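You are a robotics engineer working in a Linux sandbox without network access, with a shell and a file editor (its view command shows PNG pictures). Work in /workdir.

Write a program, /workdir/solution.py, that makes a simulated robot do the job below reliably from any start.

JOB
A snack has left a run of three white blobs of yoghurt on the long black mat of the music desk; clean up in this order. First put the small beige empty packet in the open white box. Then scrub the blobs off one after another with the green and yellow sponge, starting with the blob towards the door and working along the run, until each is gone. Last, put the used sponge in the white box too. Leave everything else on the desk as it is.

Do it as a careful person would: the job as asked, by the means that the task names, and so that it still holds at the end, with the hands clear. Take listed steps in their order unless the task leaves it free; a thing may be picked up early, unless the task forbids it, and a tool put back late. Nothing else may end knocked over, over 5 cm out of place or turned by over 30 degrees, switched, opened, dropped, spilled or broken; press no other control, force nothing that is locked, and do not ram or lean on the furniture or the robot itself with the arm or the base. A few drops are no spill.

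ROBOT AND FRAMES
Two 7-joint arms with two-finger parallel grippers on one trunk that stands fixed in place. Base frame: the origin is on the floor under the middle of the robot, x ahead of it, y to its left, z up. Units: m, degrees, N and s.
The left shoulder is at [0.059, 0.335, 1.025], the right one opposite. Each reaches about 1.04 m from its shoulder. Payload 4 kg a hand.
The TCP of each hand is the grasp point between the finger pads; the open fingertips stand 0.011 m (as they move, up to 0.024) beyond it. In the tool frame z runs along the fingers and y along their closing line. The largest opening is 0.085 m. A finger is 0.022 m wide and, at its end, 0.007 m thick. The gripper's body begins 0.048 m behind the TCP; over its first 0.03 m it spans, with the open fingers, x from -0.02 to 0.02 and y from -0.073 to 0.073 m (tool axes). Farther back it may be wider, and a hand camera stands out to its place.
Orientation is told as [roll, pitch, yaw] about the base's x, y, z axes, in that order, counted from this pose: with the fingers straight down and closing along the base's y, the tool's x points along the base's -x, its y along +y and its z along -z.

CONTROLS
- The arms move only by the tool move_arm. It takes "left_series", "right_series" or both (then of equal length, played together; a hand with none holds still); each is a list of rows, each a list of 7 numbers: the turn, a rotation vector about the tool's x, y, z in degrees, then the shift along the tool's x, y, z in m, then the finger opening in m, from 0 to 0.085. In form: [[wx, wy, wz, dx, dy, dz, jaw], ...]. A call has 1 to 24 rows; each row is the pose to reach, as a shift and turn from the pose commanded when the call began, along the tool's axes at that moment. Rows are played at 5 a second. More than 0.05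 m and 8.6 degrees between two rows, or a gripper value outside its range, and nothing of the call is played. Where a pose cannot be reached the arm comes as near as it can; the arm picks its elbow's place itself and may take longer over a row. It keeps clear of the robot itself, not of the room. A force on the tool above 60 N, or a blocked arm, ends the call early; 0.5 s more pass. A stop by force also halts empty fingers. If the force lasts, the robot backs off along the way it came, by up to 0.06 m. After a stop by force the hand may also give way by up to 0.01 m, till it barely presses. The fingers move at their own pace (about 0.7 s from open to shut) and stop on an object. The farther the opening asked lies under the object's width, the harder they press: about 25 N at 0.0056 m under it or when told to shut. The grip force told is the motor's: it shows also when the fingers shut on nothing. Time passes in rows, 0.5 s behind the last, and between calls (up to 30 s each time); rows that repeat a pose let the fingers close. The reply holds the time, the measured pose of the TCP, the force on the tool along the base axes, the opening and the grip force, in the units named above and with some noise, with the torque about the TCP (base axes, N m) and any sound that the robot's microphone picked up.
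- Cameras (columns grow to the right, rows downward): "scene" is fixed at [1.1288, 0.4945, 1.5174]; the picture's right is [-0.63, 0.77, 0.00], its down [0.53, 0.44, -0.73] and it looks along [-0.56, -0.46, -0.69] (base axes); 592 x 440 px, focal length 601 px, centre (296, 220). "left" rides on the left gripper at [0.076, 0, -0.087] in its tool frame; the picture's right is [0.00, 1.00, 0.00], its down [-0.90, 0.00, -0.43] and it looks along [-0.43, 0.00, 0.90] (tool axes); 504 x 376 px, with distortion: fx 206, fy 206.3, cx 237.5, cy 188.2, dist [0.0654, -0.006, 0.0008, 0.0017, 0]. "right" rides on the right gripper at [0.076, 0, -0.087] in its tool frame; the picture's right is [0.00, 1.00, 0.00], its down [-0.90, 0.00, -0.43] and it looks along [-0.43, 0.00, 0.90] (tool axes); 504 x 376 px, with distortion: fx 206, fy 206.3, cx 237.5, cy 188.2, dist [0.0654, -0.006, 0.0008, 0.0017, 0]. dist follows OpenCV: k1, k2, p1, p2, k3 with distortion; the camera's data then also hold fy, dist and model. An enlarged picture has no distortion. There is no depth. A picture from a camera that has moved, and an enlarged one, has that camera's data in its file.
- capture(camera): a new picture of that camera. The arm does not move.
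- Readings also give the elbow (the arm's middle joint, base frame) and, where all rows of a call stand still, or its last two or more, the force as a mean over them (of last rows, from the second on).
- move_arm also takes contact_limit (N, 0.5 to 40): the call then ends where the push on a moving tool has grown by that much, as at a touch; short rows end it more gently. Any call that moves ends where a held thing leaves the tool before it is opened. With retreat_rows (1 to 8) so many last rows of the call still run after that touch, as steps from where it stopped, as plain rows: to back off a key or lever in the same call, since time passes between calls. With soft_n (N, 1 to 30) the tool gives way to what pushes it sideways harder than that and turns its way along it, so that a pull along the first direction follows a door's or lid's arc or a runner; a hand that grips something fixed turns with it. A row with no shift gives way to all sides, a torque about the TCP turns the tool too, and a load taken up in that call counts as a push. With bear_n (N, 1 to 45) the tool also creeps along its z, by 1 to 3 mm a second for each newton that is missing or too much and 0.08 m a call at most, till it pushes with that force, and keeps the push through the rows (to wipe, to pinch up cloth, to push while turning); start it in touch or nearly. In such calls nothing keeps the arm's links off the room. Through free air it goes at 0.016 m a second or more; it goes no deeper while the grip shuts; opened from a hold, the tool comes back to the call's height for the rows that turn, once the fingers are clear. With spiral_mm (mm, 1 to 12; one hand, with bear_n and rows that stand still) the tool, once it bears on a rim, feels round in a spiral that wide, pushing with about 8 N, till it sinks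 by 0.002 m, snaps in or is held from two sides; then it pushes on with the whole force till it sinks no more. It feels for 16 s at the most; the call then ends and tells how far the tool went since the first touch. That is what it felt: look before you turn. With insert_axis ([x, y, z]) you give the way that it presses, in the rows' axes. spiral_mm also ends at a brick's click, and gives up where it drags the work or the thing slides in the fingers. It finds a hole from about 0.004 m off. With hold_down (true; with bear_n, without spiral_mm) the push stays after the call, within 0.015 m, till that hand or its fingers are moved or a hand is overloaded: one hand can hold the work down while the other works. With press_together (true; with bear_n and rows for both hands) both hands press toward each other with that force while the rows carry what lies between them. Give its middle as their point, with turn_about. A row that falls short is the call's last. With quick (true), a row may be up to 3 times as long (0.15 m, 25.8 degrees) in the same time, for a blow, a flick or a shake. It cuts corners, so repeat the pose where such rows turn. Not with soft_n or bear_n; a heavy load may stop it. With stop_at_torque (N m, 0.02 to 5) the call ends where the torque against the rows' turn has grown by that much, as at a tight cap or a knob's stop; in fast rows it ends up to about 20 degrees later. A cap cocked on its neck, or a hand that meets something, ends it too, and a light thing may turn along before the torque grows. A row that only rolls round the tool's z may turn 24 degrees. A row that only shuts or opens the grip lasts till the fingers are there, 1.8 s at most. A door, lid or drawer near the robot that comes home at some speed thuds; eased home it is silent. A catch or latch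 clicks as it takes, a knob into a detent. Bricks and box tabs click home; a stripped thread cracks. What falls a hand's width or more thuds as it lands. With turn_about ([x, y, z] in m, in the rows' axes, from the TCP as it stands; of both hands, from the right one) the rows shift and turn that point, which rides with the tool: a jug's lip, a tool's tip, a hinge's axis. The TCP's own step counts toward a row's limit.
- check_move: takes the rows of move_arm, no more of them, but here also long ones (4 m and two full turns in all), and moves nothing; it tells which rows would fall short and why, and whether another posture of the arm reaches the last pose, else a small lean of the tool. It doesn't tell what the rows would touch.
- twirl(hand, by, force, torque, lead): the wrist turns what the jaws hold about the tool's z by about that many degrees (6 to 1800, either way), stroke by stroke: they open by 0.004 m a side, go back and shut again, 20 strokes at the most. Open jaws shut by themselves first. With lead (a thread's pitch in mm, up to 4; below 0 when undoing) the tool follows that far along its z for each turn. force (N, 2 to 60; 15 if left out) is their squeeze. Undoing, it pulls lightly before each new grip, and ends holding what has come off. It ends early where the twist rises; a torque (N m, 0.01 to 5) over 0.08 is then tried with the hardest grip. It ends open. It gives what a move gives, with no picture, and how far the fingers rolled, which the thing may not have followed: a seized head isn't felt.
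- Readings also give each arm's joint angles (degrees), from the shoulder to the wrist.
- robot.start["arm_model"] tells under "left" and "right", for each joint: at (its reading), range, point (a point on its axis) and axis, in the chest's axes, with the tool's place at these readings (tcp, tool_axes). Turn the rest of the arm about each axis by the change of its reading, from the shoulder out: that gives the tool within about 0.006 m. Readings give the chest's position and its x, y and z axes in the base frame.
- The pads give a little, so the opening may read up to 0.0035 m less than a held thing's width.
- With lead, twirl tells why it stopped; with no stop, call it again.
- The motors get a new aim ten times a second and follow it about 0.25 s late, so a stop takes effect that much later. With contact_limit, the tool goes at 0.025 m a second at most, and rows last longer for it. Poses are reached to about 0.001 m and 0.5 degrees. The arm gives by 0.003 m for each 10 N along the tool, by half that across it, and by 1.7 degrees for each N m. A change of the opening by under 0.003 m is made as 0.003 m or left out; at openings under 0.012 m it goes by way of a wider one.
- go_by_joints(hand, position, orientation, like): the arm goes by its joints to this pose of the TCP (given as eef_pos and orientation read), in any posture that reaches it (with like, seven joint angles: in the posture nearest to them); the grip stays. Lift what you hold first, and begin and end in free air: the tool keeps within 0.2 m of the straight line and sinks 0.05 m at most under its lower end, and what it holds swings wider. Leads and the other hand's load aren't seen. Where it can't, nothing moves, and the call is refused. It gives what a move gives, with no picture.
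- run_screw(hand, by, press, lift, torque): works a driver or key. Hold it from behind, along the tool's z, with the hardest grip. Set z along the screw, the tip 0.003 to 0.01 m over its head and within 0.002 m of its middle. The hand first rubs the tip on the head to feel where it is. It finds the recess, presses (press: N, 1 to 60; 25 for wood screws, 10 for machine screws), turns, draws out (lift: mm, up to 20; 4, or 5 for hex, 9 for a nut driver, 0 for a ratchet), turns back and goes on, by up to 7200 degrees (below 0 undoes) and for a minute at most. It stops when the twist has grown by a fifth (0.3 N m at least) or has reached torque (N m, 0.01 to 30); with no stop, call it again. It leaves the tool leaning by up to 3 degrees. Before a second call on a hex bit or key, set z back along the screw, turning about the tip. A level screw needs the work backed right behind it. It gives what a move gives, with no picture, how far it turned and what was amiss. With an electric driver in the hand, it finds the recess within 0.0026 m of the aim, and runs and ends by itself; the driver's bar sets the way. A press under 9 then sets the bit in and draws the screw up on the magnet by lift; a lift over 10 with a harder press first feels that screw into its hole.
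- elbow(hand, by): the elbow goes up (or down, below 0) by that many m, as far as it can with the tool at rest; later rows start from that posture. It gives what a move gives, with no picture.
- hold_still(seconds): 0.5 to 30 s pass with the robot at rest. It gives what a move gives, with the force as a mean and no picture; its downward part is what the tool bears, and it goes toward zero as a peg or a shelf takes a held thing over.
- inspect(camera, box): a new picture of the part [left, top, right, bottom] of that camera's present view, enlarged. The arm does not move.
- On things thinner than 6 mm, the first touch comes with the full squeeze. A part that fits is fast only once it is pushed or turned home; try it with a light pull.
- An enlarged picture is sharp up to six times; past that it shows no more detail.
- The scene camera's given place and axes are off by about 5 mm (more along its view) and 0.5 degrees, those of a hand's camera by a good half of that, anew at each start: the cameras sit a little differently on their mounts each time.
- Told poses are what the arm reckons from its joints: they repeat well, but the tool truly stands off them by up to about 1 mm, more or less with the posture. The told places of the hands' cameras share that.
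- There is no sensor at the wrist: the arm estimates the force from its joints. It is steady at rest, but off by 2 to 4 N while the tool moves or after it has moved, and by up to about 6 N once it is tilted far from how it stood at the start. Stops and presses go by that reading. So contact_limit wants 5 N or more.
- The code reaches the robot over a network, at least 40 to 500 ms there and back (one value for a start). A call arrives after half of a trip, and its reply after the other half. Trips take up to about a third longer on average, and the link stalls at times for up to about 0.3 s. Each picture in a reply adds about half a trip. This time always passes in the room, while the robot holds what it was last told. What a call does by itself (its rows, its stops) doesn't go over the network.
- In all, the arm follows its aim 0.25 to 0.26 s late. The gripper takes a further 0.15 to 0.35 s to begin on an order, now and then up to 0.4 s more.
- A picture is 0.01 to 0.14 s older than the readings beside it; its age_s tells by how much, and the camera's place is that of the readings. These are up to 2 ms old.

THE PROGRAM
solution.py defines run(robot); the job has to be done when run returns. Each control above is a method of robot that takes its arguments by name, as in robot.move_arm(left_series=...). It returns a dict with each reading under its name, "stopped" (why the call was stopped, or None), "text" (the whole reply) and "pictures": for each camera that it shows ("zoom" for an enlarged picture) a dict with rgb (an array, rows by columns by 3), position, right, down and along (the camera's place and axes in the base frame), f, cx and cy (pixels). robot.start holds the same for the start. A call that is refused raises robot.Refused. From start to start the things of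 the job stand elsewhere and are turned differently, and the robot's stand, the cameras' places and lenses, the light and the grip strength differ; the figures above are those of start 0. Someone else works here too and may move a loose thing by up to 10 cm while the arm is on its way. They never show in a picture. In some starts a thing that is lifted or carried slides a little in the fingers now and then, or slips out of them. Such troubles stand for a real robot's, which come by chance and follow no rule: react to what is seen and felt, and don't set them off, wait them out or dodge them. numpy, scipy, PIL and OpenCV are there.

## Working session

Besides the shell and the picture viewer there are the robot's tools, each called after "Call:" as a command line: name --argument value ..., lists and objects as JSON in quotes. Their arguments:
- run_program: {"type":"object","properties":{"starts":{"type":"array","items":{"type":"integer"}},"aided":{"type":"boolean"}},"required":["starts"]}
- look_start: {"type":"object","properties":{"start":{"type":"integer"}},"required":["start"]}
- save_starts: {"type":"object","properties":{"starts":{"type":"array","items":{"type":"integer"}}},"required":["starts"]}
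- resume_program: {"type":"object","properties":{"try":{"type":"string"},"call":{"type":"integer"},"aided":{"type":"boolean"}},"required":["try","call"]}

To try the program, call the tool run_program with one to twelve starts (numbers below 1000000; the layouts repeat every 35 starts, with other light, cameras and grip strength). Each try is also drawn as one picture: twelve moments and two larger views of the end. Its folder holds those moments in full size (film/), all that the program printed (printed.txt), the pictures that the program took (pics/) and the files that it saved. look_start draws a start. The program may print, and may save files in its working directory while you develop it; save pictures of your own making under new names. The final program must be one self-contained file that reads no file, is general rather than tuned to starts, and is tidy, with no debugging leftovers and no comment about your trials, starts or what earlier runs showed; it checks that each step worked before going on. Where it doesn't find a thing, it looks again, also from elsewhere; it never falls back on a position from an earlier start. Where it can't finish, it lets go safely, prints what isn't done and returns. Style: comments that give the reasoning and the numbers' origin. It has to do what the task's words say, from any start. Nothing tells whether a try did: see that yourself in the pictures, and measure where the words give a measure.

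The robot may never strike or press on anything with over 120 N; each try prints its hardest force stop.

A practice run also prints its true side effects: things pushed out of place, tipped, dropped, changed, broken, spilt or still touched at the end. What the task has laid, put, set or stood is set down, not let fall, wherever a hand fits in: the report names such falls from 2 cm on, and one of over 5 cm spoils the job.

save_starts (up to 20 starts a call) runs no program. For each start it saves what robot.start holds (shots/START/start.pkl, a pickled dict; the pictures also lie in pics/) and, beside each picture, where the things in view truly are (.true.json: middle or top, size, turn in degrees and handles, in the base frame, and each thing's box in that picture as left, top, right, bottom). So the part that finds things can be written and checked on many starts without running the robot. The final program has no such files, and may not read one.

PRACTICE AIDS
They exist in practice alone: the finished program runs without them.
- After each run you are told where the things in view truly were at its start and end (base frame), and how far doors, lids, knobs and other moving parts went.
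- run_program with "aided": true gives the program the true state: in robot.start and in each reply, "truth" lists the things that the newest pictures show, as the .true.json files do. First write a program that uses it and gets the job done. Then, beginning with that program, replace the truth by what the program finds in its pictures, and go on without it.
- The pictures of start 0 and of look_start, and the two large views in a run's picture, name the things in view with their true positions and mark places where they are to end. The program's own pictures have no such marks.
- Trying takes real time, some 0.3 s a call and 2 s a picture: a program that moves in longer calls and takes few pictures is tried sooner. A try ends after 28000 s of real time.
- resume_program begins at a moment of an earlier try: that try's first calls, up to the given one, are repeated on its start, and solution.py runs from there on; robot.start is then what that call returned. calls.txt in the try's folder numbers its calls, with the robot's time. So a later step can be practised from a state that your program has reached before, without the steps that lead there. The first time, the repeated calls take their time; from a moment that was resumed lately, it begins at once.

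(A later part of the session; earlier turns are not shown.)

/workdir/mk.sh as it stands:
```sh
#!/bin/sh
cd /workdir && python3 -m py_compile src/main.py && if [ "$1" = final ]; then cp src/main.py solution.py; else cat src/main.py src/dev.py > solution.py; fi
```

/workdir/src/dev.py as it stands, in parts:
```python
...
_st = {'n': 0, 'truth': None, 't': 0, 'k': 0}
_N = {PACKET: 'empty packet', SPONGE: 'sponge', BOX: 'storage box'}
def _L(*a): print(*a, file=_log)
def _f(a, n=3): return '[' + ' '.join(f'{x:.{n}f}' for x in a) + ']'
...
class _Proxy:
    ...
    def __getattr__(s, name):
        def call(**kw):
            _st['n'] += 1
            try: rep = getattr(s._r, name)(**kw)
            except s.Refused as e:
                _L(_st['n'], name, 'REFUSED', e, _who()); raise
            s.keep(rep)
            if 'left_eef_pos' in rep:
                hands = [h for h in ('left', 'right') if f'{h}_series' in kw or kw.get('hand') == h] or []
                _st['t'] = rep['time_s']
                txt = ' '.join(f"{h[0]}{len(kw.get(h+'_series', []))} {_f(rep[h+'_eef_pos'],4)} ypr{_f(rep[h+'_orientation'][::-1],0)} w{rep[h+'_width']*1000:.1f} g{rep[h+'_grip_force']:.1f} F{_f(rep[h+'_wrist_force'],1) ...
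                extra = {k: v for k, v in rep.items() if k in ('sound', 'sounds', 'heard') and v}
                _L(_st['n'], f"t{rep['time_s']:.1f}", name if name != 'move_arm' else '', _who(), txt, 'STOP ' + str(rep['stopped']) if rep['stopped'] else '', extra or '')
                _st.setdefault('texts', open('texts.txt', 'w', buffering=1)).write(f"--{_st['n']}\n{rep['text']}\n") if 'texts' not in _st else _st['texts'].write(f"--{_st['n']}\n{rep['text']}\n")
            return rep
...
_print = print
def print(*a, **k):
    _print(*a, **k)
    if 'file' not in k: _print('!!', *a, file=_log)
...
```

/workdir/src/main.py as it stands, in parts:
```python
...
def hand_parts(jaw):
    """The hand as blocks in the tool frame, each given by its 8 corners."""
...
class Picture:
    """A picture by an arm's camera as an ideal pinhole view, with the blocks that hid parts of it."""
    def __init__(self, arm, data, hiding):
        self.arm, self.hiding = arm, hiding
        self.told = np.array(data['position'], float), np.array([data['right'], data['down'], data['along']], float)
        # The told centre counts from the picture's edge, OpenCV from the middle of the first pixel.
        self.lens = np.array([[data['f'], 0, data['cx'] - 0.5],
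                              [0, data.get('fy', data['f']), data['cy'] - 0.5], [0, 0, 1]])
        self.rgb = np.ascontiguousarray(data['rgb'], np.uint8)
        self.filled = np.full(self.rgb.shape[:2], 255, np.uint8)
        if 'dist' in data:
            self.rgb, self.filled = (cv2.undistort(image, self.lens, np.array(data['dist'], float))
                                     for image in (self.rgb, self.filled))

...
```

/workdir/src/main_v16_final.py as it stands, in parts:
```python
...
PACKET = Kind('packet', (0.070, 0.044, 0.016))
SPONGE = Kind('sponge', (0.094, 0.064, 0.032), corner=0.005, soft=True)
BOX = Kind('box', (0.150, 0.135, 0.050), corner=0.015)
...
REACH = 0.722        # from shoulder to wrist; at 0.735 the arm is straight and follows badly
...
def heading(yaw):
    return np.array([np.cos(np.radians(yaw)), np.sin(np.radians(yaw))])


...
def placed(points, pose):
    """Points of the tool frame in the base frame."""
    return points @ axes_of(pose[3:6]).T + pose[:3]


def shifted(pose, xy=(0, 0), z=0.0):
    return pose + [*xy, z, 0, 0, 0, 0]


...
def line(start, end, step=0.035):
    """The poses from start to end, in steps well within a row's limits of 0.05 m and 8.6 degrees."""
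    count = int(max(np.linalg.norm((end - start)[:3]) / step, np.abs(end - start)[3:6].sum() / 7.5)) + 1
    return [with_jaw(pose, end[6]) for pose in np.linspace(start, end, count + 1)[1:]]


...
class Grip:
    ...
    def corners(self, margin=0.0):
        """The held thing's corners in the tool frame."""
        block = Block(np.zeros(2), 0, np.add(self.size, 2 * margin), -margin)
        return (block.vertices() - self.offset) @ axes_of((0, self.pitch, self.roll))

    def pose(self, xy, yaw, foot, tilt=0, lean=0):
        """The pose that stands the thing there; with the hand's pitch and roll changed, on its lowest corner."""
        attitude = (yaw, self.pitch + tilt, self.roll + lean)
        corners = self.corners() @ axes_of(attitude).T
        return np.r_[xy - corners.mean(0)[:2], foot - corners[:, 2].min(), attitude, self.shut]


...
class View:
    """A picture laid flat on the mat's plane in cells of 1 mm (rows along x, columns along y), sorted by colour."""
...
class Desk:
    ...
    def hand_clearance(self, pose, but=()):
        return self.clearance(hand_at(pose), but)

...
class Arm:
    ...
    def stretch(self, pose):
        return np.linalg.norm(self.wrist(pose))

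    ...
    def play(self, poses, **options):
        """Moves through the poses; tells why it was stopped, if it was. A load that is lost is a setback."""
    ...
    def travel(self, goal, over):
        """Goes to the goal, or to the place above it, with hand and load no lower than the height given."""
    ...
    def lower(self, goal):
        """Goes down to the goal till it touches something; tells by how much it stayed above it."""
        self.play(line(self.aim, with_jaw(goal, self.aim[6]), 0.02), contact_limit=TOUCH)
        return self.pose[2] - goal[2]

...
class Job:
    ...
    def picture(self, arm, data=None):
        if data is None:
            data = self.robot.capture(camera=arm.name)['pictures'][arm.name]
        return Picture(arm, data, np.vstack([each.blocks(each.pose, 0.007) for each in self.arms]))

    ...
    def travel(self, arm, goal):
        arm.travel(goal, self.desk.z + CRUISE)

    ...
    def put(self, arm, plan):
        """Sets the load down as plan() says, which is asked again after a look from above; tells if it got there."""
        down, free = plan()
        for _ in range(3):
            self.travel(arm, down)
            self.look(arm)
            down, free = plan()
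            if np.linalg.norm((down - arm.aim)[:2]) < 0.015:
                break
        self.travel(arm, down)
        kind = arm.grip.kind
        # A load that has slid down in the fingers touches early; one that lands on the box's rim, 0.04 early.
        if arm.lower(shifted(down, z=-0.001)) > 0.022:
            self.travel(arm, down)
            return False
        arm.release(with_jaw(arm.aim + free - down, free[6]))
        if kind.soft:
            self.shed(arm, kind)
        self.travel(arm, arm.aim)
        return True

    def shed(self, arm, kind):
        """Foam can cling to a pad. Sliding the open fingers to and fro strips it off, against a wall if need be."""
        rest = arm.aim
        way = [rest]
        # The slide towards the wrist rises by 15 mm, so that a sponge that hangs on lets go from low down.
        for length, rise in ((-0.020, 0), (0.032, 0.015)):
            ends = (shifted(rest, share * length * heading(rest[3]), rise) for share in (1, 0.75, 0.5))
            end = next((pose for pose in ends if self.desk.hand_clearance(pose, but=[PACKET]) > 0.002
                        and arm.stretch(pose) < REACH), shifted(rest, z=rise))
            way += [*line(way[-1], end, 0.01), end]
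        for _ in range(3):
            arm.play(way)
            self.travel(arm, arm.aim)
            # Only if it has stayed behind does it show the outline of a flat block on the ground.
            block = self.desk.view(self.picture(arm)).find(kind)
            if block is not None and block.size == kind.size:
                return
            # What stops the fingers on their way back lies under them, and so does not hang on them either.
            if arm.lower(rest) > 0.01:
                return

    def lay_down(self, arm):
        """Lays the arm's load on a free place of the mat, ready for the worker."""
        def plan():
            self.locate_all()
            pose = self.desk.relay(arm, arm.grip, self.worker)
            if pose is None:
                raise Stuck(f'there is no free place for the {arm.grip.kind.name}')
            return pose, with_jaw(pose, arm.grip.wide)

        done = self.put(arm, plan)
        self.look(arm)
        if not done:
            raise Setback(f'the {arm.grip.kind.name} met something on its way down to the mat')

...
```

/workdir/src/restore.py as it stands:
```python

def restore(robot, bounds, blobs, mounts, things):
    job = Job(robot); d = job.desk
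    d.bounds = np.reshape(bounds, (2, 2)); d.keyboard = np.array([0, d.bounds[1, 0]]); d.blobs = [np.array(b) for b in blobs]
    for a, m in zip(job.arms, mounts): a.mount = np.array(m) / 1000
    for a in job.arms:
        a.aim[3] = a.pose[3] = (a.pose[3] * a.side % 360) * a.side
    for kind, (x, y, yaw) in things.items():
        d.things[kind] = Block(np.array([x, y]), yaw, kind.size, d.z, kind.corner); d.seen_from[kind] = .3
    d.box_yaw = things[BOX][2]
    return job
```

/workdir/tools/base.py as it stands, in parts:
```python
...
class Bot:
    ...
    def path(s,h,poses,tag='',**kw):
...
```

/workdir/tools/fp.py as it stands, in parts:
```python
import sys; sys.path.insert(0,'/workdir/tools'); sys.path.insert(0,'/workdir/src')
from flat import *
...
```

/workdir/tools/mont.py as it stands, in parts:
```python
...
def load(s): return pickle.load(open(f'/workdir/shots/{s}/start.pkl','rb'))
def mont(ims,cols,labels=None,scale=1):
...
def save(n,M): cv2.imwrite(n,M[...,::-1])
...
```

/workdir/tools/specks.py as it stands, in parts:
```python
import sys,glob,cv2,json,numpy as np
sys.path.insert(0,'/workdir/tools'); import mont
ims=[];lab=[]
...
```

View /workdir/view/a.png

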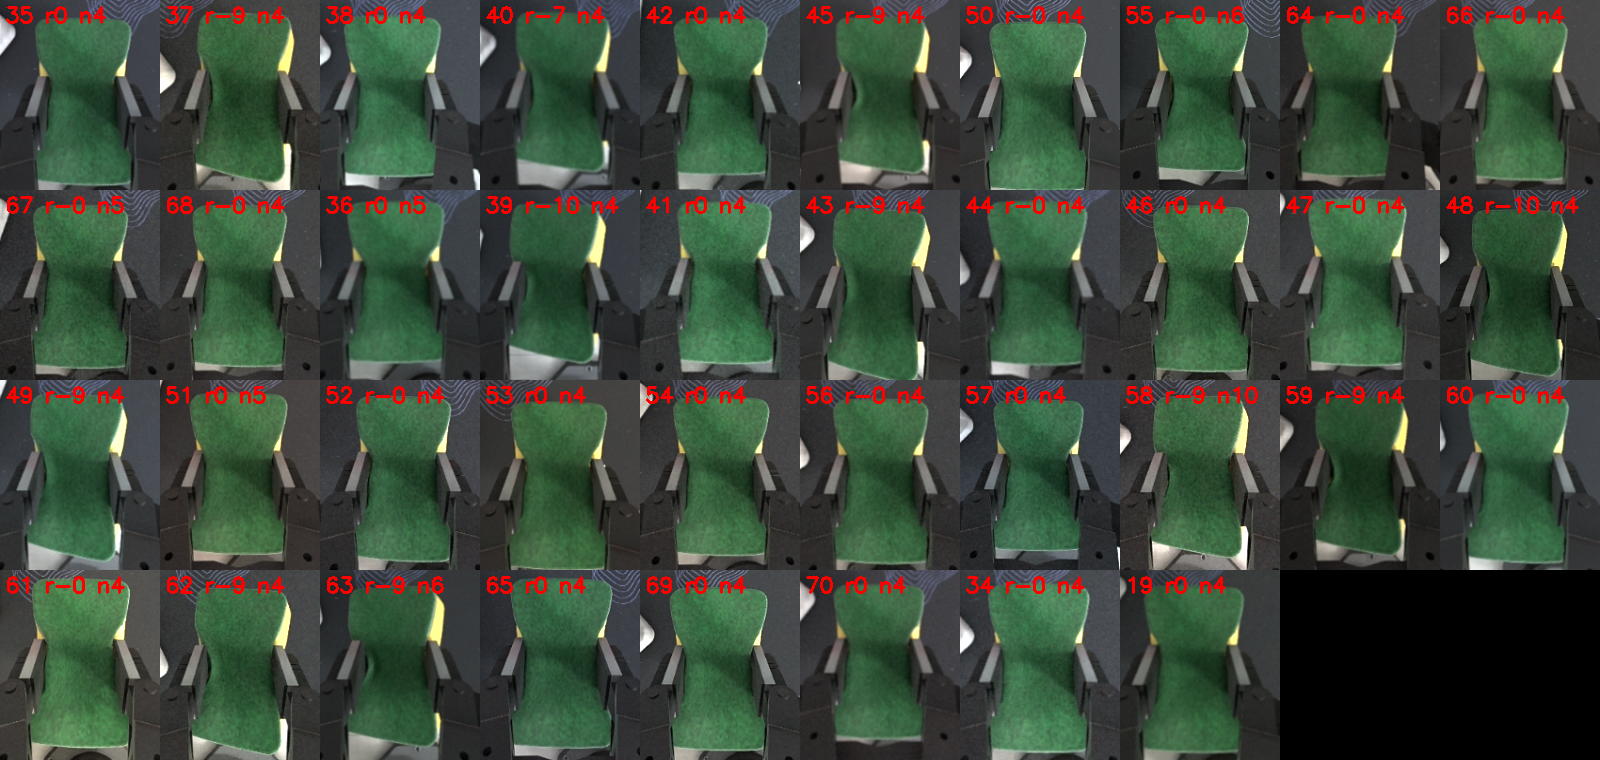

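```bash
cd /workdir && python3 - <<'E'
p='src/main.py'; s=open(p).read()
old=s[s.index("    def shed(self, arm, kind):"):s.index("    def lay_down(self, arm):")]
new='''    def shed(self, arm, kind, foot):
        """Foam can cling to a pad. Sliding the open fingers to and fro strips it off, against a wall if need be."""
        def stayed():
            """Only if it has stayed behind does it show the outline of a flat block at the height of its foot."""
            block = View(self.picture(arm), self.desk.bounds, foot).find(kind)
            return block is not None and block.size == kind.size

        rest = arm.aim
        way = [rest]
        # The slide towards the wrist rises by 15 mm, so that a sponge that hangs on lets go from low down.
        for length, rise in ((-0.020, 0), (0.032, 0.015)):
            ends = (shifted(rest, share * length * heading(rest[3]), rise) for share in (1, 0.75, 0.5))
            end = next((pose for pose in ends if self.desk.hand_clearance(pose, but=[PACKET]) > 0.002
                        and arm.stretch(pose) < REACH), shifted(rest, z=rise))
            way += [*line(way[-1], end, 0.01), end]
        # The first look is from 30 mm up, where a hanging sponge is still under the box's rim and cannot fall far.
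        way += [shifted(way[-1], z=0.015)] * 2
        for _ in range(4):
            arm.play(way)
            if stayed():
                self.travel(arm, arm.aim)
                if stayed():
                    return
            # What stops the fingers on their way back lies under them, and so does not hang on them either.
            if arm.lower(rest) > 0.01:
                return

'''
s=s.replace(old,new)
s=s.replace("        kind = arm.grip.kind\n        # A load that has slid","        kind, foot = arm.grip.kind, placed(arm.grip.corners(), down)[:, 2].min()\n        # A load that has slid")
s=s.replace("self.shed(arm, kind)\n","self.shed(arm, kind, foot)\n")
open(p,'w').write(s)
E
diff src/main_v16_final.py src/main.py
cat > src/exp4.py <<'E'

def run(robot):
    robot = _Proxy(robot)
    if robot.start['left_eef_pos'][0] < 0.7:
        job = restore(robot, [0.624, -0.397, 0.857, 0.483], [], [[0.0, -0.3, 2.6, -0.7, 2.1, 0.1], [0] * 6], {BOX: (.693, .303, 133)})
    else:
        job = restore(robot, [0.624, -0.397, 0.857, 0.483], [], [[0] * 6, [0] * 6], {BOX: (.729, .298, 147)})
    L = job.arms[0]; L.aim[6] = 0.076
    find = View.find
    def told(self, kind, *a):
        b = find(self, kind, *a); s = _st['truth'].get('sponge'); x = _st['truth'].get('storage box')
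        _print(_f(L.pose[:3], 4), 'found', b and (_f(b.xy), b.size), 'true', s and _f(s['centre']), s and s['top_z'], 'box', x and _f(x['centre']))
        return b
    View.find = told
    rest = L.aim
    # a plain lift first, to try the look on a sponge that hangs
    L.play([*line(rest, shifted(rest, z=0.03), 0.01), shifted(rest, z=0.03)])
    View(job.picture(L), job.desk.bounds, 0.756).find(SPONGE)
    _print('back', L.lower(rest))
    job.shed(L, SPONGE, 0.756)
E
cat src/main.py src/dev.py src/restore.py src/exp4.py > solution.py; sed -n 86,96p runs/026_start19/calls.txt | tr '\n' ';'; sed -n 74,84p runs/025_start34/calls.txt | tr '\n' ';'; echo;  sed -n 74,84p runs/019_start34/calls.txt | tr '\n' ';'
```

```text
992c992
<         kind = arm.grip.kind
---
>         kind, foot = arm.grip.kind, placed(arm.grip.corners(), down)[:, 2].min()
999c999
<             self.shed(arm, kind)
---
>             self.shed(arm, kind, foot)
1003c1003
<     def shed(self, arm, kind):
---
>     def shed(self, arm, kind, foot):
1004a1005,1009
>         def stayed():
>             """Only if it has stayed behind does it show the outline of a flat block at the height of its foot."""
>             block = View(self.picture(arm), self.desk.bounds, foot).find(kind)
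>             return block is not None and block.size == kind.size
> 
1013c1018,1020
<         for _ in range(3):
---
>         # The first look is from 30 mm up, where a hanging sponge is still under the box's rim and cannot fall far.
>         way += [shifted(way[-1], z=0.015)] * 2
>         for _ in range(4):
1015,1019c1022,1025
<             self.travel(arm, arm.aim)
<             # Only if it has stayed behind does it show the outline of a flat block on the ground.
<             block = self.desk.view(self.picture(arm)).find(kind)
<             if block is not None and block.size == kind.size:
<                 return
---
>             if stayed():
>                 self.travel(arm, arm.aim)
>                 if stayed():
>                     return
86 170.5 s capture;87 173.2 s move_arm;88 173.4 s capture;89 175.2 s move_arm;90 178.5 s move_arm;91 180.4 s move_arm;92 183.4 s move_arm;93 183.6 s capture;94 185.1 s move_arm;95 185.2 s capture;96 185.4 s capture;74 148.8 s capture;75 151.1 s move_arm;76 151.2 s capture;77 152.3 s move_arm;78 155.6 s move_arm;79 157.4 s move_arm;80 160.2 s move_arm;81 160.4 s capture;82 161.9 s move_arm;83 162.0 s capture;84 162.2 s capture;
74 148.8 s capture;75 151.1 s move_arm;76 151.2 s capture;77 152.3 s move_arm;78 155.6 s move_arm;79 157.4 s move_arm;80 159.1 s move_arm;81 160.7 s move_arm;82 160.8 s capture;83 161.7 s move_arm;84 163.8 s move_arm;
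```

Call:
resume_program --try "019_start19" --call 91 --aided true

```text
start 19: the program ran to its end; ended at 189 s after 7 calls; force stops 0; side effects: none; picture: runs/033_start19/film.png
truly, at the start (base frame, m): empty packet middle [0.706, -0.223, 0.761], turned 66.0 degrees; storage box middle [0.73, 0.303, 0.778], turned 145.0 degrees; sponge middle [0.765, 0.06, 0.769]; cooler power button middle [0.363, 0.489, 0.76], slid to -0.0 (shut 0.0, open 0.001); desk mat middle [0.744, 0.044, 0.751], turned -90.0 degrees; phone middle [0.741, -0.444, 0.755], turned -91.0 degrees; cooler speed button middle [0.331, 0.518, 0.76], slid to -0.0 (shut 0.0, open 0.001)
truly, at the end (base frame, m): empty packet middle [0.76, 0.28, 0.765], turned 56.0 degrees; storage box middle [0.73, 0.303, 0.778], turned 145.0 degrees; sponge middle [0.695, 0.311, 0.773]; lowest a piano key middle [0.923, 0.27, 0.793], turned to -0.0 degrees (shut 0.0, open 3.0); lowest g piano key middle [0.923, 0.295, 0.793], turned to -0.0 degrees (shut 0.0, open 3.0); lowest b piano key middle [0.923, 0.245, 0.793], turned to -0.0 degrees (shut 0.0, open 3.0); lowest f piano key middle [0.924, 0.32, 0.793], turned to -0.0 degrees (shut 0.0, open 3.0); low c piano key middle [0.923, 0.227, 0.793], turned to -0.0 degrees (shut 0.0, open 3.0); lowest e piano key middle [0.925, 0.339, 0.793], turned to -0.0 degrees (shut 0.0, open 3.0); low d piano key middle [0.923, 0.201, 0.793], turned to -0.0 degrees (shut 0.0, open 3.0); low e piano key middle [0.922, 0.176, 0.793], turned to -0.0 degrees (shut 0.0, open 3.0); desk mat middle [0.744, 0.044, 0.751], turned -90.0 degrees; lowest a sharp piano key middle [0.957, 0.256, 0.8], turned to -0.0 degrees (shut 0.0, open 3.0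); lowest f sharp piano key middle [0.958, 0.309, 0.8], turned to -0.0 degrees (shut 0.0, open 3.0); microphone middle [0.944, 0.266, 0.945], turned to 0.0 degrees (shut 0.0, open 60.0); low c sharp piano key middle [0.956, 0.214, 0.8], turned to -0.0 degrees (shut 0.0, open 3.0)
truly, parts that move: cooler power button slides from 0 (shut) to 1 (open) mm: -0 at the start, -0 to -0 on the way, -0 at the end; cooler speed button slides from 0 (shut) to 1 (open) mm: -0 at the start, -0 to -0 on the way, -0 at the end; high a piano key turns from 0 (shut) to 3 (open) degrees: -0 at the start, -0 to -0 on the way, -0 at the end; high b piano key turns from 0 (shut) to 3 (open) degrees: -0 at the start, -0 to -0 on the way, -0 at the end; high g piano key turns from 0 (shut) to 3 (open) degrees: -0 at the start, -0 to -0 on the way, -0 at the end; highest c piano key turns from 0 (shut) to 3 (open) degrees: -0 at the start, -0 to -0 on the way, -0 at the end; high f piano key turns from 0 (shut) to 3 (open) degrees: -0 at the start, -0 to -0 on the way, -0 at the end; highest d piano key turns from 0 (shut) to 3 (open) degrees: -0 at the start, -0 to -0 on the way, -0 at the end
[0.7185 0.3055 0.8247] found ('[0.700 0.323]', (0.094, 0.064, 0.032)) true [0.703 0.322 0.773] 0.789 box [0.730 0.303 0.778]
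back 0.0017000000000000348
[0.7000 0.2792 0.8246] found ('[0.692 0.312]', (0.094, 0.064, 0.032)) true [0.695 0.311 0.773] 0.789 box [0.730 0.303 0.778]
[0.7004 0.2794 0.8401] found ('[0.692 0.312]', (0.094, 0.064, 0.032)) true [0.695 0.311 0.773] 0.789 box [0.730 0.303 0.778]
```

Call:
resume_program --try "019_start34" --call 79 --aided true

```text
start 34: the program ran to its end; ended at 167 s after 7 calls; force stops 0; side effects: none; picture: runs/034_start34/film.png
truly, at the start (base frame, m): empty packet middle [0.784, -0.078, 0.761], turned 9.0 degrees; storage box middle [0.692, 0.304, 0.778], turned -48.0 degrees; sponge middle [0.765, 0.06, 0.769]; desk mat middle [0.744, 0.044, 0.751], turned -90.0 degrees; cooler power button middle [0.363, 0.489, 0.76], slid to -0.0 (shut 0.0, open 0.001); short adapter cable middle [0.826, -0.002, 0.757], turned -90.0 degrees; cooler speed button middle [0.331, 0.518, 0.76], slid to -0.0 (shut 0.0, open 0.001); microphone middle [0.944, 0.266, 0.945], turned to 0.0 degrees (shut 0.0, open 60.0)
truly, at the end (base frame, m): empty packet middle [0.712, 0.276, 0.765], turned 42.0 degrees; storage box middle [0.692, 0.304, 0.778], turned -48.0 degrees; sponge middle [0.664, 0.326, 0.773]; lowest g piano key middle [0.923, 0.295, 0.793], turned to -0.0 degrees (shut 0.0, open 3.0); lowest a piano key middle [0.923, 0.27, 0.793], turned to -0.0 degrees (shut 0.0, open 3.0); lowest f piano key middle [0.924, 0.32, 0.793], turned to -0.0 degrees (shut 0.0, open 3.0); lowest b piano key middle [0.923, 0.245, 0.793], turned to -0.0 degrees (shut 0.0, open 3.0); desk mat middle [0.744, 0.044, 0.751], turned -90.0 degrees; low c piano key middle [0.923, 0.226, 0.793], turned to -0.0 degrees (shut 0.0, open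 3.0); low d piano key middle [0.923, 0.201, 0.793], turned to -0.0 degrees (shut 0.0, open 3.0); low e piano key middle [0.922, 0.175, 0.793], turned to -0.0 degrees (shut 0.0, open 3.0); low f piano key middle [0.921, 0.157, 0.793], turned to -0.0 degrees (shut 0.0, open 3.0); lowest g sharp piano key middle [0.958, 0.282, 0.8], turned to -0.0 degrees (shut 0.0, open 3.0); lowest f sharp piano key middle [0.958, 0.308, 0.8], turned to -0.0 degrees (shut 0.0, open 3.0); lowest a sharp piano key middle [0.957, 0.256, 0.8], turned to -0.0 degrees (shut 0.0, open 3.0); microphone middle [0.944, 0.266, 0.945], turned to 0.0 degrees (shut 0.0, open 60.0)
truly, parts that move: cooler power button slides from 0 (shut) to 1 (open) mm: -0 at the start, -0 to -0 on the way, -0 at the end; cooler speed button slides from 0 (shut) to 1 (open) mm: -0 at the start, -0 to -0 on the way, -0 at the end; microphone turns from 0 (shut) to 60 (open) degrees: 0 at the start, 0 to 0 on the way, 0 at the end; high a piano key turns from 0 (shut) to 3 (open) degrees: -0 at the start, -0 to -0 on the way, -0 at the end; high b piano key turns from 0 (shut) to 3 (open) degrees: -0 at the start, -0 to -0 on the way, -0 at the end; high g piano key turns from 0 (shut) to 3 (open) degrees: -0 at the start, -0 to -0 on the way, -0 at the end; highest c piano key turns from 0 (shut) to 3 (open) degrees: -0 at the start, -0 to -0 on the way, -0 at the end; high f piano key turns from 0 (shut) to 3 (open) degrees: -0 at the start, -0 to -0 on the way, -0 at the end
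[0.6804 0.3133 0.8252] found ('[0.673 0.334]', (0.094, 0.064, 0.032)) true [0.672 0.334 0.773] 0.789 box [0.692 0.304 0.778]
back 0.0030000000000000027
[0.6563 0.2915 0.8267] found ('[0.665 0.326]', (0.094, 0.064, 0.032)) true [0.664 0.326 0.773] 0.789 box [0.692 0.304 0.778]
[0.6561 0.2921 0.8401] found ('[0.664 0.326]', (0.094, 0.064, 0.032)) true [0.664 0.326 0.773] 0.789 box [0.692 0.304 0.778]
```

```bash
cd /workdir && cp src/main.py solution.py && cat > tools/hang.py <<'E'
import sys,glob,cv2,json,numpy as np,types
sys.path[:0]=['/workdir/tools','/workdir/src']; import mont
from main import *
C=np.array([[0,1,0],[-0.9026,0,-0.4305],[-0.4305,0,0.9026]])
ims=[];lab=[]
fs=[f for r in ('020','021','022','023','024','025','026') for f in sorted(glob.glob(f'runs/{r}_*/pics/*left.png'))]+['runs/030_start58/pics/119_left.png','runs/030_start63/pics/123_left.png','runs/031_start58/pics/131_left.png']
for f in fs:
    d=json.load(open(f[:-3]+'json')); d['rgb']=cv2.imread(f)[...,::-1]
    T=np.array([d['right'],d['down'],d['along']]).T@C
    tcp=np.array(d['position'])-T@[0.076,0,-0.087]
    if not 0.805<tcp[2]<0.87: continue
    pic=Picture(types.SimpleNamespace(mount=np.zeros(6)),d,hand_parts(0.076)@T.T+tcp)
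    b=View(pic,np.array([[0.624,-0.397],[0.9,0.483]]),0.772 if 'start63' in f else 0.756).find(SPONGE)
    ok=b is not None and b.size==SPONGE.size
    ims.append(cv2.resize(d['rgb'][50:330,110:390],(228,228))); lab.append(f"{f[6:8]} z{tcp[2]*1000:.0f} {'STAY' if ok else 'hang'}")
print(len(ims)); mont.save('view/a.png',mont.mont(ims[:28],7,lab[:28]))
E
python3 tools/hang.py
```

```text
26
```

View /workdir/view/a.png

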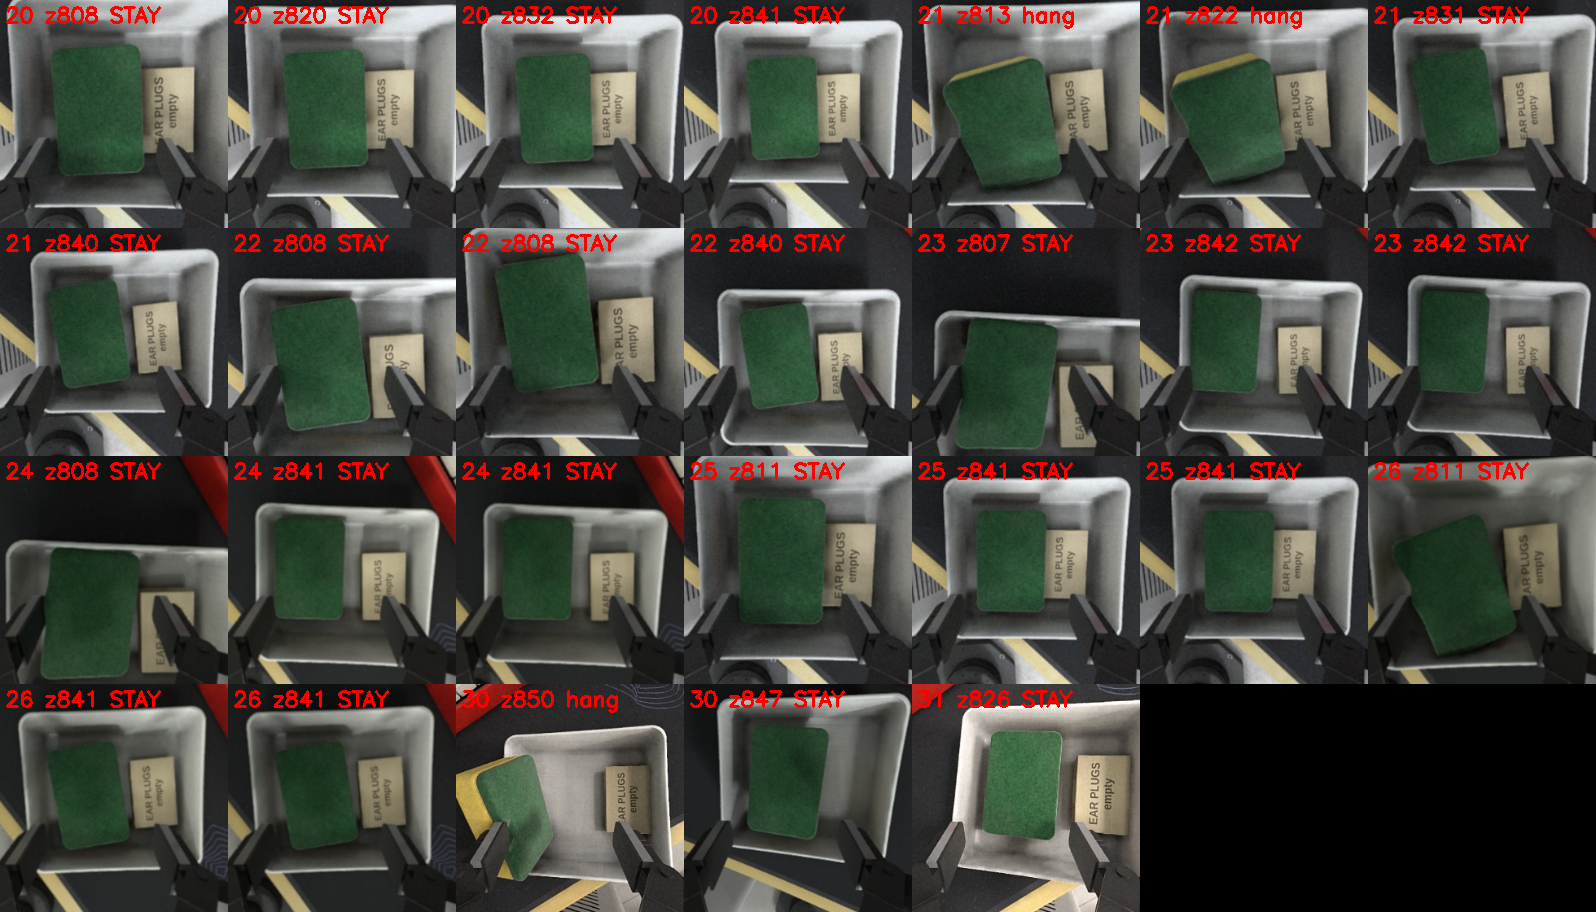

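```bash
cd /workdir && ./mk.sh final && cmp solution.py src/main.py && awk 'length>120' solution.py | wc -l && python3 -m pyflakes solution.py 2>&1 | head -3; grep -n "open(\|import " solution.py
```

```text
0
python3.13: No module named pyflakes
9:from dataclasses import dataclass, replace
10:from functools import cached_property, lru_cache
11:from itertools import combinations, product
13:import cv2
14:import numpy as np
15:from scipy.optimize import least_squares
16:from scipy.spatial.transform import Rotation
```

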